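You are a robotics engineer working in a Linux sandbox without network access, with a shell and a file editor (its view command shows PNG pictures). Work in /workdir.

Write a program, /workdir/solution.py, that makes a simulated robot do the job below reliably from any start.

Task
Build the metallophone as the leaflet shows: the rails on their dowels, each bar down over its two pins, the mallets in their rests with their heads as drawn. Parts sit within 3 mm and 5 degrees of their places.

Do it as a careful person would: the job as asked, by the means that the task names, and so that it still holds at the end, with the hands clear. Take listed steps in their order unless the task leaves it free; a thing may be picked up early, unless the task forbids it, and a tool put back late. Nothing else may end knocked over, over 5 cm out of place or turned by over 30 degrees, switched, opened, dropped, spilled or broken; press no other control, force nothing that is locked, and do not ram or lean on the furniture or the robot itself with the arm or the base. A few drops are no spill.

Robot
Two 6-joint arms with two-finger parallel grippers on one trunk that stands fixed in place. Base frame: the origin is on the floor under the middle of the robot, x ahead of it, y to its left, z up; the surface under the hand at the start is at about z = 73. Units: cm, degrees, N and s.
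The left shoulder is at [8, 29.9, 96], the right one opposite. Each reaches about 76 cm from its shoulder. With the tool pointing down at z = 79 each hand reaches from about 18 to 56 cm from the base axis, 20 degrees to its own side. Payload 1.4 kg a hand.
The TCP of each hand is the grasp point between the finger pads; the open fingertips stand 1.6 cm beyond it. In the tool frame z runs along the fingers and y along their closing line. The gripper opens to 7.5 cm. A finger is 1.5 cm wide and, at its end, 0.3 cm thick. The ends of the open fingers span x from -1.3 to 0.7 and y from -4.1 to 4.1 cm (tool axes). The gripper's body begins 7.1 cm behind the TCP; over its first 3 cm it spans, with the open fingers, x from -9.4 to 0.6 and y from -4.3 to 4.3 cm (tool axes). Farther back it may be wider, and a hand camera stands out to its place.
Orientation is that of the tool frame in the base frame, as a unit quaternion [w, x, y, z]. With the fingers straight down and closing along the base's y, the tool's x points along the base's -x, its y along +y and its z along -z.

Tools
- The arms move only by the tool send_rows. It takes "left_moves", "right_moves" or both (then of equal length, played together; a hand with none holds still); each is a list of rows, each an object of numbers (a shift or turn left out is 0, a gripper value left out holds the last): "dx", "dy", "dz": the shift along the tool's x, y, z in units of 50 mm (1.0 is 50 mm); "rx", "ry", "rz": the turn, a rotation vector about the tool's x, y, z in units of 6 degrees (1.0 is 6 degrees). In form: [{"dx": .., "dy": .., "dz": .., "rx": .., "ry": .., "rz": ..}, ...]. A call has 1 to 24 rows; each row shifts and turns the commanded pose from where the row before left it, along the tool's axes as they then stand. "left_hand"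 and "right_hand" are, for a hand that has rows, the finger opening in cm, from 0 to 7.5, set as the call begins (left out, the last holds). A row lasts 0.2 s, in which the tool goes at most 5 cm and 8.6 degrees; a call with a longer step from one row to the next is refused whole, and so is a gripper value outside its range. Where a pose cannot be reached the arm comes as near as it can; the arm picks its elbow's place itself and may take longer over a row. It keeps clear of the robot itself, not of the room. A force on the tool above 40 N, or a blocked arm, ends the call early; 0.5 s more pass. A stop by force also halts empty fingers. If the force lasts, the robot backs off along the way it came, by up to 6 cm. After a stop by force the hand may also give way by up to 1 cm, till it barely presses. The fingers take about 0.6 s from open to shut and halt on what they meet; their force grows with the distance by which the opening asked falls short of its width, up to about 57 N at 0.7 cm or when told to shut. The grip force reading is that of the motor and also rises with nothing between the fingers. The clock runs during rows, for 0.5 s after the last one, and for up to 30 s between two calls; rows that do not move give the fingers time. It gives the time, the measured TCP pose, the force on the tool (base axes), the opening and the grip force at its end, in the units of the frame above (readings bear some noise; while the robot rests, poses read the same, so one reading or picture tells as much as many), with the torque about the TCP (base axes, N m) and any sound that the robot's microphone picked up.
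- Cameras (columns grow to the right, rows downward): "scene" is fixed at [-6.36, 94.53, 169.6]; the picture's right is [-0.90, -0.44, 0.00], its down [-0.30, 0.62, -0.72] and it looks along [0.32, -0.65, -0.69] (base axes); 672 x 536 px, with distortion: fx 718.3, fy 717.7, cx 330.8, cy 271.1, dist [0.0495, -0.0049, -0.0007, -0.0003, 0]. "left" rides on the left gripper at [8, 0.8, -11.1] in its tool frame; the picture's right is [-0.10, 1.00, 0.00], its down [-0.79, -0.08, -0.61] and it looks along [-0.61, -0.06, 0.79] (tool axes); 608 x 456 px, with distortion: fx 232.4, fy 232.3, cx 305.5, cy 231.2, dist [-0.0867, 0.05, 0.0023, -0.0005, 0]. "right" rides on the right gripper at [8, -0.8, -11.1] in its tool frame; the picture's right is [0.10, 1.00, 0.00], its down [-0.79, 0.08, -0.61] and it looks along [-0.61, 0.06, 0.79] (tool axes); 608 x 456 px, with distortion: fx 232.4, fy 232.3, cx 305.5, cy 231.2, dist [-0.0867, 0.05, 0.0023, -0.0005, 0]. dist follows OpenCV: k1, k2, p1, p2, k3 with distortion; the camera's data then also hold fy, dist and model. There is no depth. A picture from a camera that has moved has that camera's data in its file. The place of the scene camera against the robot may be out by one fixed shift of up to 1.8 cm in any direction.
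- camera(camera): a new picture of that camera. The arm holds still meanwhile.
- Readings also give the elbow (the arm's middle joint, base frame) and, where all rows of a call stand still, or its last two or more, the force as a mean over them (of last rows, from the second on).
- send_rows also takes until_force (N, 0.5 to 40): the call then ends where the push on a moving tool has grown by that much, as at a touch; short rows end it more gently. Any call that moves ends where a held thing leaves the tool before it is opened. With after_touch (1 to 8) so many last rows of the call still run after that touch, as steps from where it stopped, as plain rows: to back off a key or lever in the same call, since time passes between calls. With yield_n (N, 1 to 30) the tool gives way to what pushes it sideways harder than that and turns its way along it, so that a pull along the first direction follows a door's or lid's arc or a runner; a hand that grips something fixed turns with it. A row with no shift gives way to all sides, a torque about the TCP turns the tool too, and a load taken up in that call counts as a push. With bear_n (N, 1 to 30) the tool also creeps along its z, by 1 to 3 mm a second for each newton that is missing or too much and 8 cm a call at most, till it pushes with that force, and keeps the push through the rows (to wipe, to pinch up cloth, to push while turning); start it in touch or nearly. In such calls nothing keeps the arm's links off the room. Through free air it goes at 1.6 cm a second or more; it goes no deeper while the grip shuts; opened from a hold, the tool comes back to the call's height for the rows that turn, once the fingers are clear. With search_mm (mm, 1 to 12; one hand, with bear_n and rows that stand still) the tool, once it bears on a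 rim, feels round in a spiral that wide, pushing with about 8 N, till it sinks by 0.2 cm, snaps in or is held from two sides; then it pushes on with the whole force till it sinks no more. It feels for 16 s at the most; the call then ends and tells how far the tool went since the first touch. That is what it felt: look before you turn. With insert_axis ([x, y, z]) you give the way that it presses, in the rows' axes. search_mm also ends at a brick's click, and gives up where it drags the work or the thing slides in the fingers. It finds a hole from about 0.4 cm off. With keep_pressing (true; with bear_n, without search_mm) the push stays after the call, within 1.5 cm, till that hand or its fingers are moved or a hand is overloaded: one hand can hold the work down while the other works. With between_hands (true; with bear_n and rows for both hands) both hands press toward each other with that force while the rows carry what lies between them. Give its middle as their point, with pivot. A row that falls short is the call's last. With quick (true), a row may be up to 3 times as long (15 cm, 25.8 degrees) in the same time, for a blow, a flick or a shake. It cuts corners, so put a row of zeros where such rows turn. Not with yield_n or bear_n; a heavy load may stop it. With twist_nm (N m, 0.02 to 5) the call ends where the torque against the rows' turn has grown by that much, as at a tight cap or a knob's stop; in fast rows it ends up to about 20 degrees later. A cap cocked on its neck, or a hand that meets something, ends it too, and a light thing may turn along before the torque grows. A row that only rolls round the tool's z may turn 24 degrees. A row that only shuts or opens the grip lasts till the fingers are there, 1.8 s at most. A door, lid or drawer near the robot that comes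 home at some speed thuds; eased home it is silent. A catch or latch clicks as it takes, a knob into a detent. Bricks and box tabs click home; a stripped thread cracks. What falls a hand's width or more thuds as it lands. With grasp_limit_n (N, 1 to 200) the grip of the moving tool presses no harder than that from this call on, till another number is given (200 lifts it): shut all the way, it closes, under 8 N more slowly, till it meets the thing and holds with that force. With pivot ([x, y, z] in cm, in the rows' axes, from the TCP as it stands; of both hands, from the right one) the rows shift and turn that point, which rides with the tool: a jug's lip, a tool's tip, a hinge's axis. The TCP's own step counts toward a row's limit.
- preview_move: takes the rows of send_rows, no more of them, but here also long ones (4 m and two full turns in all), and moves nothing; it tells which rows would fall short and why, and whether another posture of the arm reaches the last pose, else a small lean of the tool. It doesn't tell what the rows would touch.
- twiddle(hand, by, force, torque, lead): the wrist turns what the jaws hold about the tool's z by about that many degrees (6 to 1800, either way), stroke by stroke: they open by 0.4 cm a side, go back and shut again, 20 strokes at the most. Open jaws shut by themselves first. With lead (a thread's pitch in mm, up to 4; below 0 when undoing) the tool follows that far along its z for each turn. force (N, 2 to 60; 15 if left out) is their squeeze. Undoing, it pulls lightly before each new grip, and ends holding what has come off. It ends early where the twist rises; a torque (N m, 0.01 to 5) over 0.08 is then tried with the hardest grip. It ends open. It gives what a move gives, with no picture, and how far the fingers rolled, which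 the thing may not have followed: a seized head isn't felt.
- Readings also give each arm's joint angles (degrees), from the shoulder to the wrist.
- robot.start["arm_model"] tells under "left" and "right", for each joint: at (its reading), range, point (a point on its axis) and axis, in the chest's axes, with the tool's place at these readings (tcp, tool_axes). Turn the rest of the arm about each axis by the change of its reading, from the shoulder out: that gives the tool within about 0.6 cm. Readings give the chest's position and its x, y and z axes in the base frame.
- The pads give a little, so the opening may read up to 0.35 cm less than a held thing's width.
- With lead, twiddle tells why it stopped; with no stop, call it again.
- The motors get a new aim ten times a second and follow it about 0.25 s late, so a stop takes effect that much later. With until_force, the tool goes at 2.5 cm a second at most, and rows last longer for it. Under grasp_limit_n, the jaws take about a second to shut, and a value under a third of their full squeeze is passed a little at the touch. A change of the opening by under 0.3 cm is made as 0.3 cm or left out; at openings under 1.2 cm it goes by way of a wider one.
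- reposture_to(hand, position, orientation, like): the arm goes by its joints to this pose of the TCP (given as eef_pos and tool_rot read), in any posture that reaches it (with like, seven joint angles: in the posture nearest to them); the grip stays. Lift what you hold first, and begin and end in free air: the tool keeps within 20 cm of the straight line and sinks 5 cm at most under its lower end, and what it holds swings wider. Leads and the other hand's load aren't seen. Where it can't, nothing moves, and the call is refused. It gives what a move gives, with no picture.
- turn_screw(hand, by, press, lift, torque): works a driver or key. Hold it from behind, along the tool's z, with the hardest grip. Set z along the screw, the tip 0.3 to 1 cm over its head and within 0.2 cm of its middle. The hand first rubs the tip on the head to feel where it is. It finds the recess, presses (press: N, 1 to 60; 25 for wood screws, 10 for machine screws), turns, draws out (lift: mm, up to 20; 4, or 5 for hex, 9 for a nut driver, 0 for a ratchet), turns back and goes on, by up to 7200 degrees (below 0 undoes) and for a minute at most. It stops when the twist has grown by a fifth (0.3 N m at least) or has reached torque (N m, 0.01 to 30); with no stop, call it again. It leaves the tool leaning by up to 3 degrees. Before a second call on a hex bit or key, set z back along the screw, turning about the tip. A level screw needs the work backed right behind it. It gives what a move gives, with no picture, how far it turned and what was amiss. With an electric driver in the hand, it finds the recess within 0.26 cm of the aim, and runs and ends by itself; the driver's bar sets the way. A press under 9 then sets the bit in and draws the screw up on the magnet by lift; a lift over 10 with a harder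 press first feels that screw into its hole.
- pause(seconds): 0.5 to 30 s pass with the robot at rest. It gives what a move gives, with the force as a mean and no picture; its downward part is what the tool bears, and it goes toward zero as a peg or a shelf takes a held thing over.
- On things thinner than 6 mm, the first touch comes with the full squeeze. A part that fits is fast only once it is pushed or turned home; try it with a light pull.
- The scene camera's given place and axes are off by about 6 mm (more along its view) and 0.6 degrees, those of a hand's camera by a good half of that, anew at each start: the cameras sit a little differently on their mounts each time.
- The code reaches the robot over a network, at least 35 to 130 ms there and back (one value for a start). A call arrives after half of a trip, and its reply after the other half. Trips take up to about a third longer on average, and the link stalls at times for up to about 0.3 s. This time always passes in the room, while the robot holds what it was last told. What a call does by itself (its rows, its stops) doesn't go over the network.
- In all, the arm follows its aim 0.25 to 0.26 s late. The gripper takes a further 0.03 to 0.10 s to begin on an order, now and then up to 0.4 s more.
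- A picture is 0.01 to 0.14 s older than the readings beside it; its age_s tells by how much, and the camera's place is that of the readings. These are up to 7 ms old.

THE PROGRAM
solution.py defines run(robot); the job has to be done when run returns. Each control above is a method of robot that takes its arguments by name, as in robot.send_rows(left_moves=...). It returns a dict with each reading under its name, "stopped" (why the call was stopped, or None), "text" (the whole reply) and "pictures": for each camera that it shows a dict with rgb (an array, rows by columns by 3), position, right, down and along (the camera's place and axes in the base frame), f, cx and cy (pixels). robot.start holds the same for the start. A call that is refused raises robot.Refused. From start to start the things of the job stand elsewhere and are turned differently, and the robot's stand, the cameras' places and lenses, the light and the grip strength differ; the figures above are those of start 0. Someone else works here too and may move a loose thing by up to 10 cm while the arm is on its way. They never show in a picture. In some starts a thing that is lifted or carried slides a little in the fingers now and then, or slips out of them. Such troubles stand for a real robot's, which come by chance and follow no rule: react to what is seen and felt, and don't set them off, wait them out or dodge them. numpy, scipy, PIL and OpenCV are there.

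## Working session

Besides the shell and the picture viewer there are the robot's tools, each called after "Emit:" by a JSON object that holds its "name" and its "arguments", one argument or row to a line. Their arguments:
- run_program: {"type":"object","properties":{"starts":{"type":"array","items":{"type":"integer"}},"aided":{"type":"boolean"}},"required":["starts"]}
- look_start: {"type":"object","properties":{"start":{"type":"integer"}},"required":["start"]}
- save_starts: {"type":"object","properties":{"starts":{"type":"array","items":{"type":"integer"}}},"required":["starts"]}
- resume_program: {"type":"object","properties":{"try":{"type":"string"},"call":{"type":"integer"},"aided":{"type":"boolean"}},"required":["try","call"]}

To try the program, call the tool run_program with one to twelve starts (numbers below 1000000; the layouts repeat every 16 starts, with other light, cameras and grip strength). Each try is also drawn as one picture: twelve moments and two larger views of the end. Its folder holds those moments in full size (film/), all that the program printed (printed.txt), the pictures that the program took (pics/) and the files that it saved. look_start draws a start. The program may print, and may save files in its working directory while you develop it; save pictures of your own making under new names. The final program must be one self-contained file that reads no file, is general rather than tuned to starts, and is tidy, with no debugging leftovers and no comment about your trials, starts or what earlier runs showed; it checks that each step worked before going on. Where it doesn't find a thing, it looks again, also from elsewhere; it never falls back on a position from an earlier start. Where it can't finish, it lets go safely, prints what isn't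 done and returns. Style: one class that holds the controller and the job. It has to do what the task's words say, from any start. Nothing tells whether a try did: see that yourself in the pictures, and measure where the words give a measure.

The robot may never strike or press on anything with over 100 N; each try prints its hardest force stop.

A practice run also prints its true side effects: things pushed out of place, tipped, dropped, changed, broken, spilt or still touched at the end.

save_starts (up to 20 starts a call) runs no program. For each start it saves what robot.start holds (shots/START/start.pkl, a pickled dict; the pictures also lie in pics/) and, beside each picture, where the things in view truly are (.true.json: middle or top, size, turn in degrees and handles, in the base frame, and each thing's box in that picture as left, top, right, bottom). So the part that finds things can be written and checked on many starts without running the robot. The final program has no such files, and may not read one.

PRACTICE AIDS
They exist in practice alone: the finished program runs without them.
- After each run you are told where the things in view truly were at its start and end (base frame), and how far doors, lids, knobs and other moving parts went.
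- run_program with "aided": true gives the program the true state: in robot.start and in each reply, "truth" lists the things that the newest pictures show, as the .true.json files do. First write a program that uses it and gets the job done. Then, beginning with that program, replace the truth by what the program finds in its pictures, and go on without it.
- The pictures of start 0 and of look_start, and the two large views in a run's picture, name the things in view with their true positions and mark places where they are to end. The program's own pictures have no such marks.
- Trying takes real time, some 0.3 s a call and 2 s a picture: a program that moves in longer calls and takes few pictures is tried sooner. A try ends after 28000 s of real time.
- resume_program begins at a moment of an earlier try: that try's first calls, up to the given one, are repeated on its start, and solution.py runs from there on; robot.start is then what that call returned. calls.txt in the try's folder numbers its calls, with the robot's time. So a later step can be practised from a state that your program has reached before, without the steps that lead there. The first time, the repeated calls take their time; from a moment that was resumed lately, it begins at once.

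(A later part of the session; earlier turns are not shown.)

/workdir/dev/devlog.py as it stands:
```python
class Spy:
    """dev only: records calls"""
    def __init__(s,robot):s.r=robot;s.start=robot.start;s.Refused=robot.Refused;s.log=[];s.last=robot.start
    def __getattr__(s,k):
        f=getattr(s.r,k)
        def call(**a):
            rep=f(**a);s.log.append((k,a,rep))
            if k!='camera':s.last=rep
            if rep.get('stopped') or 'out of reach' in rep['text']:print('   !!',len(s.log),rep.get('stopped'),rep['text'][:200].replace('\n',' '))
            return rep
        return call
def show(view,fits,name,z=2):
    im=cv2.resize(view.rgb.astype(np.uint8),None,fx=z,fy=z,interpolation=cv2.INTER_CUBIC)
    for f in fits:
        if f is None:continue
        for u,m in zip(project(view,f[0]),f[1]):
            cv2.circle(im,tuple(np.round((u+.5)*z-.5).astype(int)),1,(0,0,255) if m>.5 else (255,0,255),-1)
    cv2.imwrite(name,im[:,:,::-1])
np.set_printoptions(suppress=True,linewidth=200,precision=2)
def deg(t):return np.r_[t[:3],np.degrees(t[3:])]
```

```bash
cd /workdir && ls && wc -l src/*.py && cat mk.sh && cat src/a_geometry.py src/b_kit.py
```

```text
dev
mk.sh
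pics
runs
shots
solution.py
src
start0
v
   67 src/a_geometry.py
  121 src/b_kit.py
  284 src/c_pictures.py
  198 src/d_arms.py
  446 src/e_control.py
  302 src/f_job.py
 1418 total
cd /workdir; cat src/*.py dev/devlog.py dev/trace.py $1 > solution.py
"""Builds the metallophone: rails on the dowels, bars over the pins, mallets in their rests.

Poses are 4 x 4 matrices, lengths are in cm. Things are kept in the frame of the work board
(x away from the robot, y to its left, z = 0 on its top). Each picture of a hand camera is
matched with a model of the kit. That tells where the hand truly is, where the parts lie and
how a part sits in the fingers, and the moves are corrected by it.
"""
import itertools
from types import SimpleNamespace

import cv2
import numpy as np
from numpy.linalg import inv, norm
from scipy.spatial.transform import Rotation


# ---------------------------------------------------------------- geometry

def frame(axes=np.eye(3), origin=(0, 0, 0)):
    pose = np.eye(4)
    pose[:3, :3], pose[:3, 3] = axes, origin
    return pose


def turn(x=0, y=0, z=0):
    """The turn by a rotation vector in degrees."""
    return frame(cv2.Rodrigues(np.radians([x, y, z]))[0])


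def shift(x=0, y=0, z=0):
    return frame(origin=(x, y, z))


def level(x, y, z, yaw=0):
    return shift(x, y, z) @ turn(z=yaw)


def heading(pose):
    return np.degrees(np.arctan2(pose[1, 0], pose[0, 0]))


def apply(pose, points):
    return np.asarray(points) @ pose[:3, :3].T + pose[:3, 3]


def twist(pose):
    """A small motion as six numbers: its shift, and its turn in radians."""
    return np.r_[pose[:3, 3], Rotation.from_matrix(pose[:3, :3]).as_rotvec()]


def motion(six):
    return frame(cv2.Rodrigues(np.array(six[3:], float))[0], six[:3])


def spread(cm, degrees):
    """The covariance of a twist with these standard deviations."""
    return np.diag(np.r_[np.ones(3) * cm, np.ones(3) * np.radians(degrees)] ** 2)


def unit(vectors):
    return vectors / (norm(vectors, axis=-1, keepdims=True) + 1e-12)


def grid(*axes):
    return np.array(list(itertools.product(*axes)), float)


# ---------------------------------------------------------------- the kit

TABLE, BOARD, WOOD, DARK = (62, 85, 62), (190, 158, 107), (204, 156, 97), (125, 95, 68)
FELT, SHAFT, HEAD = (151, 65, 55), (225, 190, 120), (40, 38, 36)
BAR_COLOURS = dict(red=(218, 73, 57), orange=(239, 133, 42), yellow=(247, 215, 56),
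                   green=(110, 180, 90), teal=(65, 178, 166), blue=(67, 100, 181),
                   purple=(155, 92, 172), pink=(253, 164, 182))
PIN_PITCH, PIN_TOP, FELT_TOP, RAIL_TOP, BAR_TOP = 3.854, 2.9, 1.58, 1.36, 0.49
BOX_TOP, RAIL_SEAT, DOWEL_TOP, RACK_TOP, SHAFT_RADIUS = 3.24, 3.37, 4.6, 1.2, 0.29
DOWELS = np.array([[[3.22 + side * 2.49, -15.81], [3.22 + side * 3.87, 15.81]] for side in (1, -1)])
RESTS = ((-5.0, 0, 2.21, 90), (-7.8, 0, 2.21, -90))     # a mallet's middle, and the way that its head points


def make_thing(name, kind, blocks=(), discs=(), rods=(), balls=(), **more):
    """A thing of blocks (x0, x1, y0, y1, z0, z1, colour), discs (middle, radius) on its tops,
    rods (end, end, radius) and balls (middle, radius, colour), with points along its edges."""
    bounds = np.sort(np.array([b[:6] for b in blocks], float).reshape(-1, 3, 2))
    points, along = [np.zeros((0, 3))], [np.zeros((0, 3))]
    for block, axis in itertools.product(bounds, range(3)):
        length = np.ptp(block[axis])
        count = int(np.clip(length / 0.35, 1, 80))
        stations = list(block)
        stations[axis] = block[axis, 0] + length * (np.arange(count) + 0.5) / count
        points.append(grid(*stations))
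        along.append(np.tile(np.eye(3)[axis], (4 * count, 1)))
    solids = list(bounds)
    solids += [np.c_[np.minimum(a, b) - r * (np.equal(a, b)), np.maximum(a, b) + r * np.equal(a, b)]
               for a, b, r in rods]
    solids += [np.c_[np.subtract(c, 0.9 * r), np.add(c, 0.9 * r)] for c, r, _ in balls]
    return SimpleNamespace(name=name, kind=kind, pose=None, bounds=bounds, solids=np.array(solids),
                           colours=np.array([b[6] for b in blocks], float), discs=discs, rods=rods,
                           balls=balls, seated=False, merit=0, missed=[], points=np.vstack(points), along=np.vstack(along), **more)


def make_board():
    blocks = [(-17, 17, -39, 39, -0.9, 0, BOARD)]
    for side in (1, -1):
        for y in (26.7, 30.3):
            blocks.append((-4.47, 15.77, side * y - 0.37, side * y + 0.37, 0, RACK_TOP, DARK))
        for y in (22.52, 33.55):
            span = (side * y - 0.47, side * y + 0.47)
            blocks += [(-12.65, -9.55, *span, 0, 1.13, DARK), (-12.65, -11.45, *span, 1.13, 1.85, DARK),
                       (-10.75, -9.55, *span, 1.13, 1.85, DARK)]
    return make_thing('work board', 'board', blocks)


def make_box():
    blocks = [(-9.4, -2.97, -17.5, 17.5, 0, 0.3, WOOD), (-2.97, 9.4, -17.5, 17.5, 0, 0.75, WOOD)]
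    blocks += [(x, x + 0.71, -14.38, 14.38, 0.75, BOX_TOP, WOOD) for x in (-2.97, 8.69)]
    for side in (1, -1):
        span = (side * 6 - 0.48, side * 6 + 0.48)
        blocks += [(-2.97, 9.4, side * 14.38, side * 17.5, 0.75, BOX_TOP, WOOD),
                   (-9.17, -2.97, *span, 0.3, 1.92, DARK)]
        blocks += [(*x, *span, 1.92, 2.61, DARK) for x in ((-9.17, -8.29), (-7.32, -5.48), (-4.51, -2.97))]
    return make_thing('sound box', 'box', blocks,
                      discs=[((3.25, y, BOX_TOP), 0.59) for y in (-15.9, 15.9)],
                      rods=[((x, y, BOX_TOP), (x, y, DOWEL_TOP), 0.365) for x, y in DOWELS.reshape(4, 2)])


def make_rail(name):
    pins = (np.arange(8) - 3.5) * PIN_PITCH
    return make_thing(name, 'rail', [(-16.8, 16.8, -0.9, 0.9, 0, RAIL_TOP, DARK),
                                     (-14.8, 14.8, -0.6, 0.6, RAIL_TOP, FELT_TOP, FELT)],
                      discs=[((x, 0, RAIL_TOP), 0.45) for x in (-15.81, 15.81)],
                      rods=[((x, 0, FELT_TOP), (x, 0, PIN_TOP), 0.17) for x in pins],
                      half=16.8, bearing=15.81, travel=DOWEL_TOP - RAIL_SEAT, width=PIN_PITCH + 0.34, play=0.05,
                      patch=(14.8, 0.6, FELT_TOP, FELT))


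def make_bar(index, name):
    half = (13.49 - 0.572 * index) / 2
    return make_thing(name + ' bar', 'bar', [(-half, half, -1.1, 1.1, 0, BAR_TOP, BAR_COLOURS[name])],
                      discs=[((side * 0.554 * half, 0, BAR_TOP), 0.325) for side in (1, -1)],
                      half=half, bearing=0.554 * half, travel=PIN_TOP - FELT_TOP, width=2.2, play=0.08,
                      station=(3.5 - index) * PIN_PITCH, letter='CDEFGABC'[index],
                      patch=(half, 1.1, BAR_TOP, BAR_COLOURS[name]))


def make_mallet(name):
    return make_thing(name, 'mallet', rods=[((-10, 0, 0), (8.1, 0, 0), SHAFT_RADIUS)],
                      balls=[((9.05, 0, 0), 0.94, HEAD)], half=10, bearing=6, travel=0.7,
                      width=2 * SHAFT_RADIUS, play=0.08)


def ground(points, things):
    """The height of the highest face of these things, or of the table, under each point."""
    height = np.full(len(points), -0.9)
    for thing in things:
        if len(thing.bounds) and thing.pose[2, 2] > 0.8:
            local = apply(inv(thing.pose), np.c_[points[:, :2], np.full(len(points), thing.pose[2, 3])])
            over = (np.abs(local[:, None, :2] - thing.bounds[:, :2].mean(2))
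                    < np.ptp(thing.bounds[:, :2], axis=2) / 2).all(2)
            local[:, 2] = np.where(over, thing.bounds[:, 2, 1], -99).max(1)
            height = np.maximum(height, apply(thing.pose, local)[:, 2])
    return height


def lying(part, x, y, yaw, things):
    """The pose in which a part comes to rest on these things, with its middle over (x, y)."""
    stations = np.linspace(0.1 - part.half, part.half - 0.1, int(7 * part.half))
    mallet = part.kind == 'mallet'
    points = apply(level(x, y, 0, yaw), grid(stations, [0] if mallet else [-0.6, 0, 0.6], [0]))
    needed = ground(points, things).reshape(len(stations), -1).max(1)
    if mallet:
        needed += np.sqrt(np.maximum(0.94 ** 2 - (stations - 9.05) ** 2, SHAFT_RADIUS ** 2))
    slopes = np.linspace(-0.6, 0.6, 241)
    middles = (needed - slopes[:, None] * stations).max(1)
    best = (middles + slopes * 3 * mallet + 0.05 * np.abs(slopes)).argmin()
    return level(x, y, middles[best], yaw) @ turn(y=-np.degrees(np.arctan(slopes[best])))


def bearings(part, pose):
    """The two points at which a part is borne in its place: its holes, or where it meets the rests."""
    return apply(pose, [(part.bearing, 0, 0), (-part.bearing, 0, 0)])


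def spanning(start, end):
    """The level pose midway between two points, with its x toward the second."""
    return level(*(start + end) / 2, np.degrees(np.arctan2(end[1] - start[1], end[0] - start[0])))
```

```bash
cd /workdir && cat src/c_pictures.py src/d_arms.py
```

```text
# ---------------------------------------------------------------- pictures

def make_view(picture, pose):
    """A picture, ready to be matched, whose camera is taken to be at this pose."""
    rgb = np.asarray(picture['rgb'], np.float32)
    soft = cv2.GaussianBlur(np.log(rgb + 15), (0, 0), 1.8)
    return SimpleNamespace(rgb=rgb, pose=pose, hidden=np.zeros(rgb.shape[:2], bool), dist=picture['dist'],
                           focal=np.array([picture['f'], picture['fy']]),
                           middle=np.array([picture['cx'], picture['cy']]),
                           slopes=np.stack(np.gradient(soft, axis=(1, 0)), axis=2))


def project(view, points):
    """The pixels of these points; far outside the picture for those behind the camera."""
    local = apply(inv(view.pose), points)
    x, y = np.moveaxis(np.clip(local[..., :2] / np.maximum(local[..., 2:], 1e-3), -3, 3), -1, 0)
    k1, k2, p1, p2, k3 = view.dist
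    r = x * x + y * y
    gain = 1 + r * (k1 + r * (k2 + r * k3))
    bent = np.stack([x * gain + 2 * p1 * x * y + p2 * (r + 2 * x * x),
                     y * gain + 2 * p2 * x * y + p1 * (r + 2 * y * y)], -1)
    return np.where(local[..., 2:] > 1, view.middle + view.focal * bent, -1e3)


def in_sight(view, pixels, border=4):
    size = np.array(view.hidden.shape[::-1])
    inside = ((pixels > border) & (pixels < size - 1 - border)).all(-1)
    column, row = np.moveaxis(np.clip(pixels + 0.5, 0, size - 1).astype(int), -1, 0)
    return inside & ~view.hidden[row, column]


def read(image, pixels, mode=cv2.INTER_LINEAR):
    return cv2.remap(image, pixels.astype(np.float32), None, mode, borderMode=cv2.BORDER_REPLICATE)


def cast(scene, eye, rays):
    """What the rays meet first: its distance, the plane of its face, its colour and whose it is."""
    depth = (-0.9 - eye[2]) / np.minimum(rays[:, 2], -1e-6)
    plane = np.tile([0, 0, 1, -0.9], (len(rays), 1))
    colour = np.tile(np.array(TABLE, float), (len(rays), 1))
    owner = np.full(len(rays), -1)
    for number, thing in enumerate(scene):
        if not len(thing.bounds):
            continue
        bounds = thing.bounds - apply(inv(thing.pose), eye)[:, None]
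        local = rays @ thing.pose[:3, :3] + 1e-12
        hull = np.c_[bounds[..., 0].min(0), bounds[..., 1].max(0)] / local[:, :, None]
        near = np.flatnonzero(hull.min(2).max(1) < hull.max(2).min(1))
        a, b = (bounds[None, :, :, i] / local[near, None] for i in (0, 1))
        entry, leave = np.minimum(a, b), np.maximum(a, b).min(2)
        reach = entry.max(2)
        reach[(reach > leave) | (reach < 0)] = np.inf
        block = reach.argmin(1)
        first = np.flatnonzero(reach.min(1) < depth[near])
        hit, block = near[first], block[first]
        depth[hit] = reach[first, block]
        normal = thing.pose[:3, :3].T[entry[first, block].argmax(1)]
        plane[hit] = np.c_[normal, (normal * (eye + rays[hit] * depth[hit, None])).sum(1)]
        colour[hit] = thing.colours[block] * (0.5 + 0.5 * np.abs(normal[:, 2:]))
        owner[hit] = number
    return depth, plane, colour, owner


def round_edges(thing, eye):
    """Points on the rims of a thing's discs and on the outlines of its rods and balls, seen from
    the eye; with each its direction, and the colour to the left of that direction if known."""
    angle = np.arange(16)[:, None] * np.pi / 8
    rings = [(c, r, np.eye(3)[0], np.eye(3)[1], (np.nan,) * 3) for c, r in thing.discs]
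    for middle, radius, colour in thing.balls:
        sight = unit(middle - eye)
        first = unit(np.cross(sight, (0.6, 0.8, 0)))
        rings.append((middle, radius, np.cross(sight, first), first, colour))
    found = [np.zeros((0, 9))]
    for middle, radius, u, v, colour in rings:
        found.append(np.c_[middle + radius * (np.cos(angle) * u + np.sin(angle) * v),
                           np.cos(angle) * v - np.sin(angle) * u, np.tile(colour, (16, 1))])
    for a, b, radius in thing.rods:
        count = int(norm(np.subtract(b, a)) / 0.4)
        axis = np.linspace(a, b, count + 2)[1:-1]
        direction = unit(np.subtract(b, a))
        for side in (1, -1):
            found.append(np.c_[axis + side * radius * unit(np.cross(direction, axis - eye)),
                               np.tile(direction, (count, 1)), np.full((count, 3), np.nan)])
        if thing.balls:     # the free end of a mallet's shaft
            across = unit(np.cross(direction, a - eye))
            rim = a + radius * np.cross(direction, across) * np.sign(direction @ (eye - a))
            found.append(np.c_[rim + np.outer(np.linspace(-0.1, 0.1, 5), across), np.tile(across, (5, 1)),
                               np.full((5, 3), np.nan)])
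    return np.split(np.vstack(found), 3, axis=1)


def outline(view, things, scene):
    """The edges of these things that the picture ought to show: points, their directions, the
    change of colour across them (zero where it can't be foretold) and whose they are."""
    eye, rows = view.pose[:3, 3], []
    for number, thing in enumerate(things):
        points, along, colour = round_edges(thing, apply(inv(thing.pose), eye))
        straight = np.arange(len(thing.points) + len(points)) < len(thing.points)
        rows.append(np.c_[apply(thing.pose, np.vstack([thing.points, points])),
                          np.vstack([thing.along, along]) @ thing.pose[:3, :3].T,
                          np.vstack([np.full_like(thing.points, np.nan), colour]),
                          straight, np.full(len(straight), number)])
    rows = np.vstack(rows)
    rows = rows[in_sight(view, project(view, rows[:, :3]))]
    rays = rows[:, :3] - eye
    rows = rows[(cast(scene, eye, unit(rays))[0] > norm(rays, axis=1) - 0.05)
                & (norm(np.cross(unit(rays), rows[:, 3:6]), axis=1) > 0.2)]
    rays = unit(rows[:, :3] - eye)
    across = unit(np.cross(rays, rows[:, 3:6])) / view.focal[0]
    sides = [cast(scene, eye, rays + step * across) for step in (-2.2, -0.3, 0.3, 2.2)]
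    before, here, after = ((np.abs(a[1] - b[1]).max(1) > 0.04) | (np.abs(a[2] - b[2]).max(1) > 1)
                           for a, b in zip(sides, sides[1:]))
    straight = rows[:, 9] > 0
    left = np.where(straight[:, None], sides[1][2], rows[:, 6:9])
    change = np.nan_to_num(np.log(sides[2][2] + 15) - np.log(left + 15))
    change -= np.clip(change.mean(1, keepdims=True), -0.4, 0.4)
    change = unit(change) * (norm(change, axis=1, keepdims=True) > 0.22)
    keep = ~straight | (here & ~before & ~after)
    return SimpleNamespace(points=rows[keep, :3], along=rows[keep, 3:6], change=change[keep],
                           owner=rows[keep, 10].astype(int))


def edge_pixels(view, edges, pivot):
    """Where the edges show, their normals there, and how they move with a twist about the pivot."""
    pixels = project(view, edges.points)
    tangent = unit(project(view, edges.points + 0.01 * edges.along) - pixels)
    flow = [project(view, apply(pivot @ motion(1e-4 * step) @ inv(pivot), edges.points)) - pixels
            for step in np.eye(6)]
    return pixels, np.c_[-tangent[:, 1], tangent[:, 0]], np.stack(flow, -1) / 1e-4


def hunt(view, edges, pivot, doubt):
    """The twist about the pivot that best lays the edges on the picture's, by a wide search."""
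    rng = np.random.default_rng(0)
    some = rng.permutation(len(edges.points))[:260]
    pixels, normals, flow = (a[some] for a in edge_pixels(view, edges, pivot))
    change = edges.change[some]
    reach = np.sqrt(np.einsum('nai,ij,naj->na', flow, doubt, flow))
    cells = int(np.clip(1.4 * np.percentile(reach, 85), 4, 30))
    steps = 2.0 * np.arange(-cells, cells + 1)
    window = pixels[:, None] + grid(steps, steps)
    slope = sum(read(view.slopes[:, :, i].copy(), window) * normals[:, i, None, None] for i in (0, 1))
    merit = np.where(change.any(1)[:, None], np.tanh(np.einsum('nwc,nc->nw', slope, change) / 0.06),
                     0.5 * np.tanh(norm(slope, axis=2) / 0.08))
    merit = np.where(in_sight(view, window, 1), np.maximum(merit, -0.2), 0.2)
    root = np.linalg.cholesky(doubt)
    tries = np.vstack([np.zeros(6), 1.3 * rng.normal(size=(4000, 6))])
    for stride in (0.6, 0.4, 0.25, 0.15, 0.08, 0.04):
        cell = np.clip(np.rint(flow @ root @ tries.T / 2).astype(int) + cells, 0, 2 * cells)
        score = np.take_along_axis(merit, cell[:, 0] * len(steps) + cell[:, 1], 1).mean(0)
        best = tries[np.argsort(0.003 * (tries ** 2).sum(1) - score)[:25]]
        tries = np.vstack([best, np.repeat(best, 40, 0) + stride * rng.normal(size=(1000, 6))])
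    return root @ best[0]


def refine(view, edges, pivot, doubt, start, widths):
    """Settles edges, drawn as moved by the twist start, on the picture's nearest ones.
    Gives the whole twist, its covariance, and how well each edge was met (0 to 1)."""
    pixels, normals, flow = edge_pixels(view, edges, pivot @ motion(start))
    flow = np.einsum('na,nai->ni', normals, flow)
    offsets = np.arange(-2.5 * widths[0] - 2, 2.5 * widths[0] + 2.1, 0.5)
    line = pixels[:, None] + offsets[:, None] * normals[:, None]
    strip = sum(read(view.rgb, line + aside * normals[:, None, ::-1] * (1, -1), cv2.INTER_CUBIC)
                for aside in (-1, 0, 1)).clip(0) / 3
    steep = norm(strip[:, 3:] - strip[:, :-3], axis=2) / 1.5
    change = np.log(strip[:, 4:-1] + 15) - np.log(strip[:, 1:-4] + 15)
    agrees = (np.einsum('nwc,nc->nw', unit(change), edges.change) > 0.05) | ~edges.change.any(1)[:, None]
    a, b, c = steep[:, :-2], steep[:, 1:-1], steep[:, 2:]
    peaks = offsets[1:-4] + 0.75 + 0.25 * (a - c) / np.minimum(a - 2 * b + c, -1e-6)
    weight = ((b > a) & (b >= c) & (b > 4) & agrees) * b * b / (b * b + 100)
    step = np.zeros(6)
    for width in np.repeat(widths, 3):
        pull = weight * np.exp(-0.5 * ((peaks - (flow @ step)[:, None]) / width) ** 2)
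        total = pull.sum(1)
        met = total / (total + 0.15)
        trust = met / (1 + width ** 2) * min(1, 80 / len(met))      # neighbouring points err alike
        cover = inv(flow.T @ (flow * trust[:, None]) + inv(doubt))
        step = cover @ (flow.T @ (trust * (pull * peaks).sum(1) / (total + 1e-9)) - inv(doubt) @ start)
    return twist(motion(start) @ motion(step)), cover, met


def match(view, draw, pivot, doubt):
    """Fits the edges that draw(move) gives to the picture, from where they are and from where a wide
    search puts them. Gives the better fit (its move, the covariance of its twist about the pivot,
    the edges and how well each was met), or None."""
    first, fits = draw(np.eye(4)), []
    for wide in (False, True) if len(first.points) > 12 else ():
        found = hunt(view, first, pivot, doubt) if wide else np.zeros(6)
        for widths in ((2.5, 1.8, 1.3), (1.3, 1.0, 0.8, 0.8)):
            edges = draw(pivot @ motion(found) @ inv(pivot)) if found.any() else first
            if len(edges.points) <= 12:
                break
            found, cover, met = refine(view, edges, pivot, doubt, found, widths)
        else:
            fits.append(SimpleNamespace(move=pivot @ motion(found) @ inv(pivot), twist=found, cover=cover,
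                                        edges=edges, met=met, score=met.mean()))
            if met.mean() > 0.8:
                break
    return max(fits, key=lambda fit: fit.score - 0.003 * fit.twist @ inv(doubt) @ fit.twist, default=None)


def posed(thing, pose):
    """A copy of a thing or a view at another pose."""
    return SimpleNamespace(**{**vars(thing), 'pose': pose})


def match_things(view, things, others, pivot, doubt):
    """Fits these things as one body; the others stand where they are and may hide them."""
    def draw(move):
        group = [posed(thing, move @ thing.pose) for thing in things]
        return outline(view, group, group + others)
    return match(view, draw, pivot, doubt)


def likeness(rgb, colour, rivals):
    """How much more each pixel looks like this colour than like the rival ones (0 to 1)."""
    def features(values):
        logs = np.log(np.asarray(values, np.float32) + 15)
        return logs - 0.7 * logs.mean(-1, keepdims=True)
    seen = features(rgb)
    distances = [((seen - features(c)) ** 2).sum(-1) for c in [colour] + [c for c in rivals if c != colour]]
    return 1 / (1 + np.exp(np.clip((distances[0] - np.min(distances[1:], axis=0)) / 0.015, -30, 30)))


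def plan_view(view, corner, size, height, step):
    """The picture laid out on the level plane at this height, and which of its cells are seen."""
    x, y = np.meshgrid(*(corner[i] + step * np.arange(int(size[i] / step)) for i in (0, 1)))
    pixels = project(view, np.dstack([x, y, np.full_like(x, height)]))
    return read(view.rgb, pixels), in_sight(view, pixels)


def best_fits(evidence, corner, step, template, reach, yaws, count):
    """The places (x, y, yaw) at which template(x, y) best agrees with the evidence of a plan view."""
    x, y = np.meshgrid(*[step * np.arange(-int(reach / step), int(reach / step) + 1)] * 2)
    scores = np.array([cv2.filter2D(evidence.astype(np.float32), -1,
                                    template(x * cos + y * sin, y * cos - x * sin).astype(np.float32),
                                    borderType=cv2.BORDER_CONSTANT)
                       for cos, sin in zip(np.cos(np.radians(yaws)), np.sin(np.radians(yaws)))])
    best, found = scores.max(0), []
    for _ in range(count):
        row, column = np.unravel_index(best.argmax(), best.shape)
        yaw = yaws[scores[:, row, column].argmax()]
        found.append((best[row, column], corner[0] + step * column, corner[1] + step * row, yaw))
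        along = unit(np.array([np.cos(np.radians(yaw)), np.sin(np.radians(yaw))])) * reach / step / 2
        ends = [tuple(int(v) for v in (column, row) + side * along) for side in (1, -1)]
        cv2.line(best, *ends, -1e9, int(max(3 / step, 6)))
    return found


def oblong(half_length, half_width, border):
    """A template for an oblong patch that ends where it should."""
    def template(x, y):
        inside = (np.abs(x) < half_length) & (np.abs(y) < half_width)
        around = (np.abs(x) < half_length + 2 * border) & (np.abs(y) < half_width + border) & ~inside
        return (inside - 0.7 * around) / inside.sum()
    return template


def shaft_directions(view, head):
    """The likeliest headings of a mallet whose head is at this point, going by a thin bright line behind it."""
    yaws = np.arange(360)
    strip = grid(np.arange(-18.5, -1.5, 0.5), np.arange(-1.2, 1.21, 0.15), [0])
    pixels = project(view, np.array([apply(level(*head, yaw), strip) for yaw in yaws]))
    grey = read(np.log(view.rgb.sum(2) + 30), pixels).reshape(len(yaws), -1, 17)
    lines = [grey[..., i] - np.maximum(grey[..., i - 5:i].min(2), grey[..., i + 1:i + 6].min(2)) for i in range(5, 12)]
    score = np.clip(lines, -0.05, 0.15).mean(2).max(0)
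    first = score.argmax()
    return first, np.where(np.abs((yaws - first + 180) % 360 - 180) > 10, score, -1).argmax()


def uprightness(view, bar, pose):
    """How much more the letter on a bar looks upright, with its top toward the bar's x, than upside down."""
    cells = grid(np.linspace(0.95, -0.95, 39), np.linspace(0.85, -0.85, 35), [BAR_TOP]).reshape(39, 35, 3)
    pixels = project(view, apply(pose, cells))
    seen = -np.log(read(view.rgb, pixels, cv2.INTER_CUBIC).sum(2).clip(0) + 30)
    seen -= cv2.GaussianBlur(seen, (0, 0), 6)
    ink = cv2.putText(np.zeros((60, 60), np.uint8), bar.letter, (8, 50), cv2.FONT_HERSHEY_SIMPLEX, 1.6, 255, 5)
    x, y, width, height = cv2.boundingRect(ink)
    ink = cv2.GaussianBlur(np.pad(cv2.resize(ink[y:y + height, x:x + width], (23, 27)), 3).astype(np.float32), (0, 0), 1.8)
    up, down = (cv2.matchTemplate(seen, cv2.rotate(ink, cv2.ROTATE_180) if flip else ink, cv2.TM_CCOEFF_NORMED).max()
                for flip in (False, True))
    return (up - down) * (in_sight(view, pixels).mean() > 0.8)


# ---------------------------------------------------------------- hands and arms

SIDES = dict(left=1, right=-1)
DOWN = turn(y=180)
FINGER_FRONT, FINGER_END, WIDEST = 0.66, 1.6, 7.5
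# Along a finger: z, the x of its back edge, and its thickness (tool axes).
FINGER = np.array([(1.6, -0.3, 0.24), (0, -1.73, 0.53), (-1.2, -2.48, 0.73), (-3, -3.58, 1.46),
                   (-4.8, -8.0, 2.2), (-6.3, -9.0, 2.7)])
JOINT_LIMITS = np.array([(-100, -80, 20, -87, -80, -117), (100, 110, 170, 87, 80, 117)])
PLATFORM = posed(make_thing('platform', 'robot', [(-7, 17, -43, 43, 78.5, 86, HEAD)]), np.eye(4))


def camera_mount(hand):
    side = SIDES[hand]
    along = unit(np.array([-0.609, -0.0596 * side, 0.791]))
    down = unit(np.cross(along, (-0.0974 * side, 0.9953, 0)))
    return frame(np.c_[np.cross(down, along), down, along], (8, 0.8 * side, -11.1))


def finger_sections(heights):
    return [np.interp(-heights, -FINGER[:, 0], FINGER[:, i]) for i in (1, 2)]


def finger_edges(tool, opening):
    """The outlines of both fingers as their own camera sees them, dark against what is behind."""
    rows = []
    for side in (1, -1):
        z = np.linspace(1.3, -4.5, 36)
        outer = np.c_[np.full_like(z, FINGER_FRONT), side * (opening / 2 + finger_sections(z)[1]), z]
        z = np.linspace(-2.8, 1.2, 30)
        inner = np.c_[finger_sections(z)[0], np.full_like(z, side * opening / 2), z]
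        rows += [np.c_[line, side * unit(np.gradient(line, axis=0))] for line in (outer, inner)]
    rows = np.vstack(rows)
    return SimpleNamespace(points=apply(tool, rows[:, :3]), along=rows[:, 3:] @ tool[:3, :3].T,
                           change=np.tile(unit(-np.ones(3)), (len(rows), 1)))


def hand_shadow(view, tool, opening):
    """The pixels that the hand itself covers."""
    mask = np.zeros(view.hidden.shape, np.uint8)
    pieces = [[(x, side * (opening / 2 + y), z) for z, back, thick in pair
               for x in (back, FINGER_FRONT) for y in (0, thick)]
              for side in (1, -1) for pair in zip(FINGER, FINGER[1:])]
    for piece in pieces + [grid((-9.4, 0.8), (-6.3, 6.3), (-5.4, -12.5))]:
        cv2.fillConvexPoly(mask, cv2.convexHull(project(view, apply(tool, piece)).astype(np.int32)), 1)
    return cv2.dilate(mask, np.ones((7, 7))) > 0


def platform_shadow(view, camera):
    """The pixels that the platform under the arms covers, for a camera at this pose in the base frame."""
    height, width = view.hidden.shape
    pixels = (grid(range(2, height, 4), range(2, width, 4))[:, ::-1] - view.middle) / view.focal
    rays = cv2.undistortPoints(pixels[:, None], np.eye(3), np.array(view.dist))[:, 0]
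    owner = cast([PLATFORM], camera[:3, 3], np.c_[rays, np.ones(len(rays))] @ camera[:3, :3].T)[3]
    return cv2.resize(np.uint8(owner == 0).reshape(len(range(2, height, 4)), -1), (width, height)) > 0


def hand_points(opening):
    """Points on the fingers, the gripper's body, the camera and the wrist, each with the room it needs."""
    rows = []
    heights = np.array([1.6, 1.2, 0.7, 0.2, -0.5, -1.2, -2, -3, -4, -4.8, -6])
    for z, back, thick in zip(heights, *finger_sections(heights)):
        across = np.linspace(back, FINGER_FRONT, int((FINGER_FRONT - back) / (0.4 if z > -1 else 0.8)) + 2)
        for side in (1, -1):
            rows.append(grid(across, side * (opening / 2 + np.array([0, thick])), [z], [0.06 * (1.6 - z)]))
    rows.append(grid(np.linspace(-9.4, 0.7, 7), np.linspace(-6.2, 6.2, 9), (-7, -10), [0.9]))
    rows.append(grid((-7.5, -4.4, -1.3), (-3, 0, 3), (-13, -17, -21), [1.5]))
    rows.append(grid((7, 8.7, 10.4), (-2.4, -0.8, 0.8, 2.4), (-10.4, -12, -14), [0.9]))
    return np.vstack(rows)


def room(points, things):
    """The least distance of these points (x, y, z, room needed) from the things, less their room."""
    least = (points[:, 2] + 0.9 - points[:, 3]).min()
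    for thing in things:
        local = apply(inv(thing.pose), points[:, :3])
        near = ((local > thing.solids[..., 0].min(0) - 3) & (local < thing.solids[..., 1].max(0) + 3)).all(1)
        if near.any():
            out = np.abs(local[near, None] - thing.solids.mean(2)) - np.ptp(thing.solids, axis=2) / 2
            distance = norm(np.maximum(out, 0), axis=2) + np.minimum(out.max(2), 0)
            least = min(least, (distance.min(1) - points[near, 3]).min())
    return least


def beyond_board(points):
    """How far these points dip into the space around the board where other things may stand."""
    x, y, z = points[:, :3].T
    return max(0, (np.minimum(2 * (x - 18), 27) - z).max(), (np.minimum(2 * (np.abs(y) - 41), 7) - z).max())


def load_points(part):
    """Points all over a part, in its own frame, each with the room it needs."""
    return np.vstack([grid(*[np.linspace(a, b, int((b - a) / 0.9) + 2) for a, b in solid], [0])
                      for solid in part.solids])


def placed(pose, points):
    return np.c_[apply(pose, points[:, :3]), points[:, 3]]


def fingertips_down(pitch):
    """The tool with the lowest corner of its fingertips at the origin, leaning about its closing line."""
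    return shift(z=0.48 * np.sin(np.radians(abs(pitch)))) @ turn(y=-pitch) @ DOWN @ shift(-0.18, 0, -FINGER_END)


def ways_to_grasp(part):
    """Each way has the tool's pose in the part's frame, a cost, and whether the tips feel for the ground."""
    ways = []

    def add(tool, cost, flush=False):
        ways.append(SimpleNamespace(tool=tool, flush=flush, cost=cost + lean))

    for pitch, flip in itertools.product(range(-40, 55, 5), (0, 180)):
        tips = fingertips_down(pitch)
        lean = 0.03 * abs(pitch - 10) + 1.5 * (pitch < 0) + 0.025 * max(0, pitch - 25) ** 2
        if part.kind == 'rail':
            for pins in range(-2, 3):
                add(level(pins * PIN_PITCH, 0, FELT_TOP + 0.15, flip + 90) @ tips, 0.6 * pins ** 2)
        elif part.kind == 'mallet':
            for along, roll, depth in itertools.product((2, 0, 4, -2), range(-40, 41, 10), (0.6, 0.3)):
                add(level(along, 0, 0, flip) @ turn(x=roll) @ shift(z=-depth) @ tips,
                    0.3 * abs(along - 2) + 0.04 * abs(roll) + 1.5 * (depth < 0.5) + 2 * (flip == 0))
        else:
            for along in (0, -1, 1, -2.2, 2.2, -3.5, 3.5):
                add(level(along, 0, 0, flip) @ tips, 0.8 * abs(along) + 1, flush=True)
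                for roll in range(-24, 25, 3) if along == 0 else (-12, 0, 12):
                    depth = 0.5 + 0.011 * max(0, abs(roll) - 10)
                    add(level(along, 0, BAR_TOP / 2, flip) @ turn(x=roll) @ shift(z=-depth) @ tips,
                        0.8 * abs(along) + 0.05 * abs(roll) + 0.008 * roll ** 2 + 1.5 * max(0, abs(roll) - 15))
    return ways


def links(hand, joints):
    """The frames of the six joints, each with its axis, and the tool's pose in the base frame."""
    swing, shoulder, elbow, wrist, lean, roll = joints
    steps = [shift(6, 30 * SIDES[hand], 96) @ turn(z=swing), shift(2) @ turn(y=shoulder),
             shift(z=26.4) @ turn(y=elbow - 90), shift(24.5, 0, 6) @ turn(y=wrist - 90),
             shift(z=-7.41) @ turn(x=lean), DOWN @ turn(z=roll), shift(4.4, 0, 16.63)]
    *frames, tool = itertools.accumulate(steps, np.matmul)
    return list(zip(frames, (2, 1, 1, 1, 0, 2))), tool


def tool_at(hand, joints):
    return links(hand, joints)[1]


def joints_at(hand, tools):
    """The joint angles for one or many poses of the tool in the base frame; nan beyond reach."""
    axes = tools[..., :3, :3]
    wrist = tools[..., :3, 3] - axes @ (4.4, 0, 16.63) - (6, 30 * SIDES[hand], 96)
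    swing = np.arctan2(wrist[..., 1], wrist[..., 0])
    cos, sin = np.cos(swing)[..., None], np.sin(swing)[..., None]
    ahead, aside = cos * axes[..., 0, :] + sin * axes[..., 1, :], cos * axes[..., 1, :] - sin * axes[..., 0, :]
    slope = np.arctan2(-ahead[..., 2], -axes[..., 2, 2])
    out = np.hypot(wrist[..., 0], wrist[..., 1]) - 2 + 7.41 * np.sin(slope)
    up = wrist[..., 2] + 7.41 * np.cos(slope)
    forearm = np.hypot(24.5, 6)
    cosine = (out ** 2 + up ** 2 - 26.4 ** 2 - forearm ** 2) / (2 * 26.4 * forearm)
    bend = np.arccos(np.where(np.abs(cosine) <= 1, cosine, np.nan))
    shoulder = np.arctan2(out, up) - np.arctan2(forearm * np.sin(bend), 26.4 + forearm * np.cos(bend))
    elbow = bend + np.arctan2(6, 24.5)
    return np.degrees(np.stack([swing, shoulder, elbow, slope + np.pi - shoulder - elbow,
                                np.arcsin(np.clip(aside[..., 2], -1, 1)),
                                np.arctan2(aside[..., 0], aside[..., 1])], -1))


def leeway(joints):
    """By how many degrees the joints keep off their limits; far below zero beyond reach."""
    gaps = np.minimum(joints - JOINT_LIMITS[0], JOINT_LIMITS[1] - joints) / (1, 1, 2.5, 1, 1, 1)
    return np.nan_to_num(gaps, nan=-99).min(-1)


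def error_sources(hand, joints):
    """How the tool moves, in its own axes, with each joint and with a twist of the arm's base."""
    frames, tool = links(hand, joints)
    back = inv(tool)
    local = [(back @ pose, axis) for pose, axis in frames]
    by_joint = np.array([np.r_[np.cross(pose[:3, 3], pose[:3, axis]), pose[:3, axis]] for pose, axis in local]).T
    base = back @ shift(6, 30 * SIDES[hand], 96)
    axes = base[:3, :3]
    return by_joint, np.block([[axes, np.cross(base[:3, 3], axes.T).T], [np.zeros((3, 3)), axes]])


def error_kernel(some, others):
    """The covariance between the reading errors of an arm at two lists of moments."""
    def gather(moments):
        return (np.array([getattr(m, key) for m in moments]) for key in ('joints', 'way', 'by_joint', 'by_base'))
    (joints, way, by_joint, by_base), (joints2, way2, by_joint2, by_base2) = gather(some), gather(others)
    alike = np.exp(-0.5 * (((joints[:, None] - joints2) / (40, 35, 45, 45, 40, 70)) ** 2).sum(2))
    recent = np.exp(-np.abs(way[:, None] - way2) / 25)
    variance = np.radians(1) ** 2 * (np.array([0.8, 0.8, 0.8, 1.5, 1.5, 2]) ** 2
                                     + (0.35 ** 2 * alike + 0.15 ** 2 * recent)[..., None])
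    kernel = (np.einsum('iak,ijk,jbk->iajb', by_joint, variance, by_joint2)
              + np.einsum('iak,kl,jbl->iajb', by_base, spread(0.8, 0.8), by_base2, optimize=True)
              + spread(0.5, 2.2)[None, :, None] + np.einsum('ij,ab->iajb', alike, spread(0.08, 0.15)))
    return kernel.reshape(6 * len(some), -1)
```

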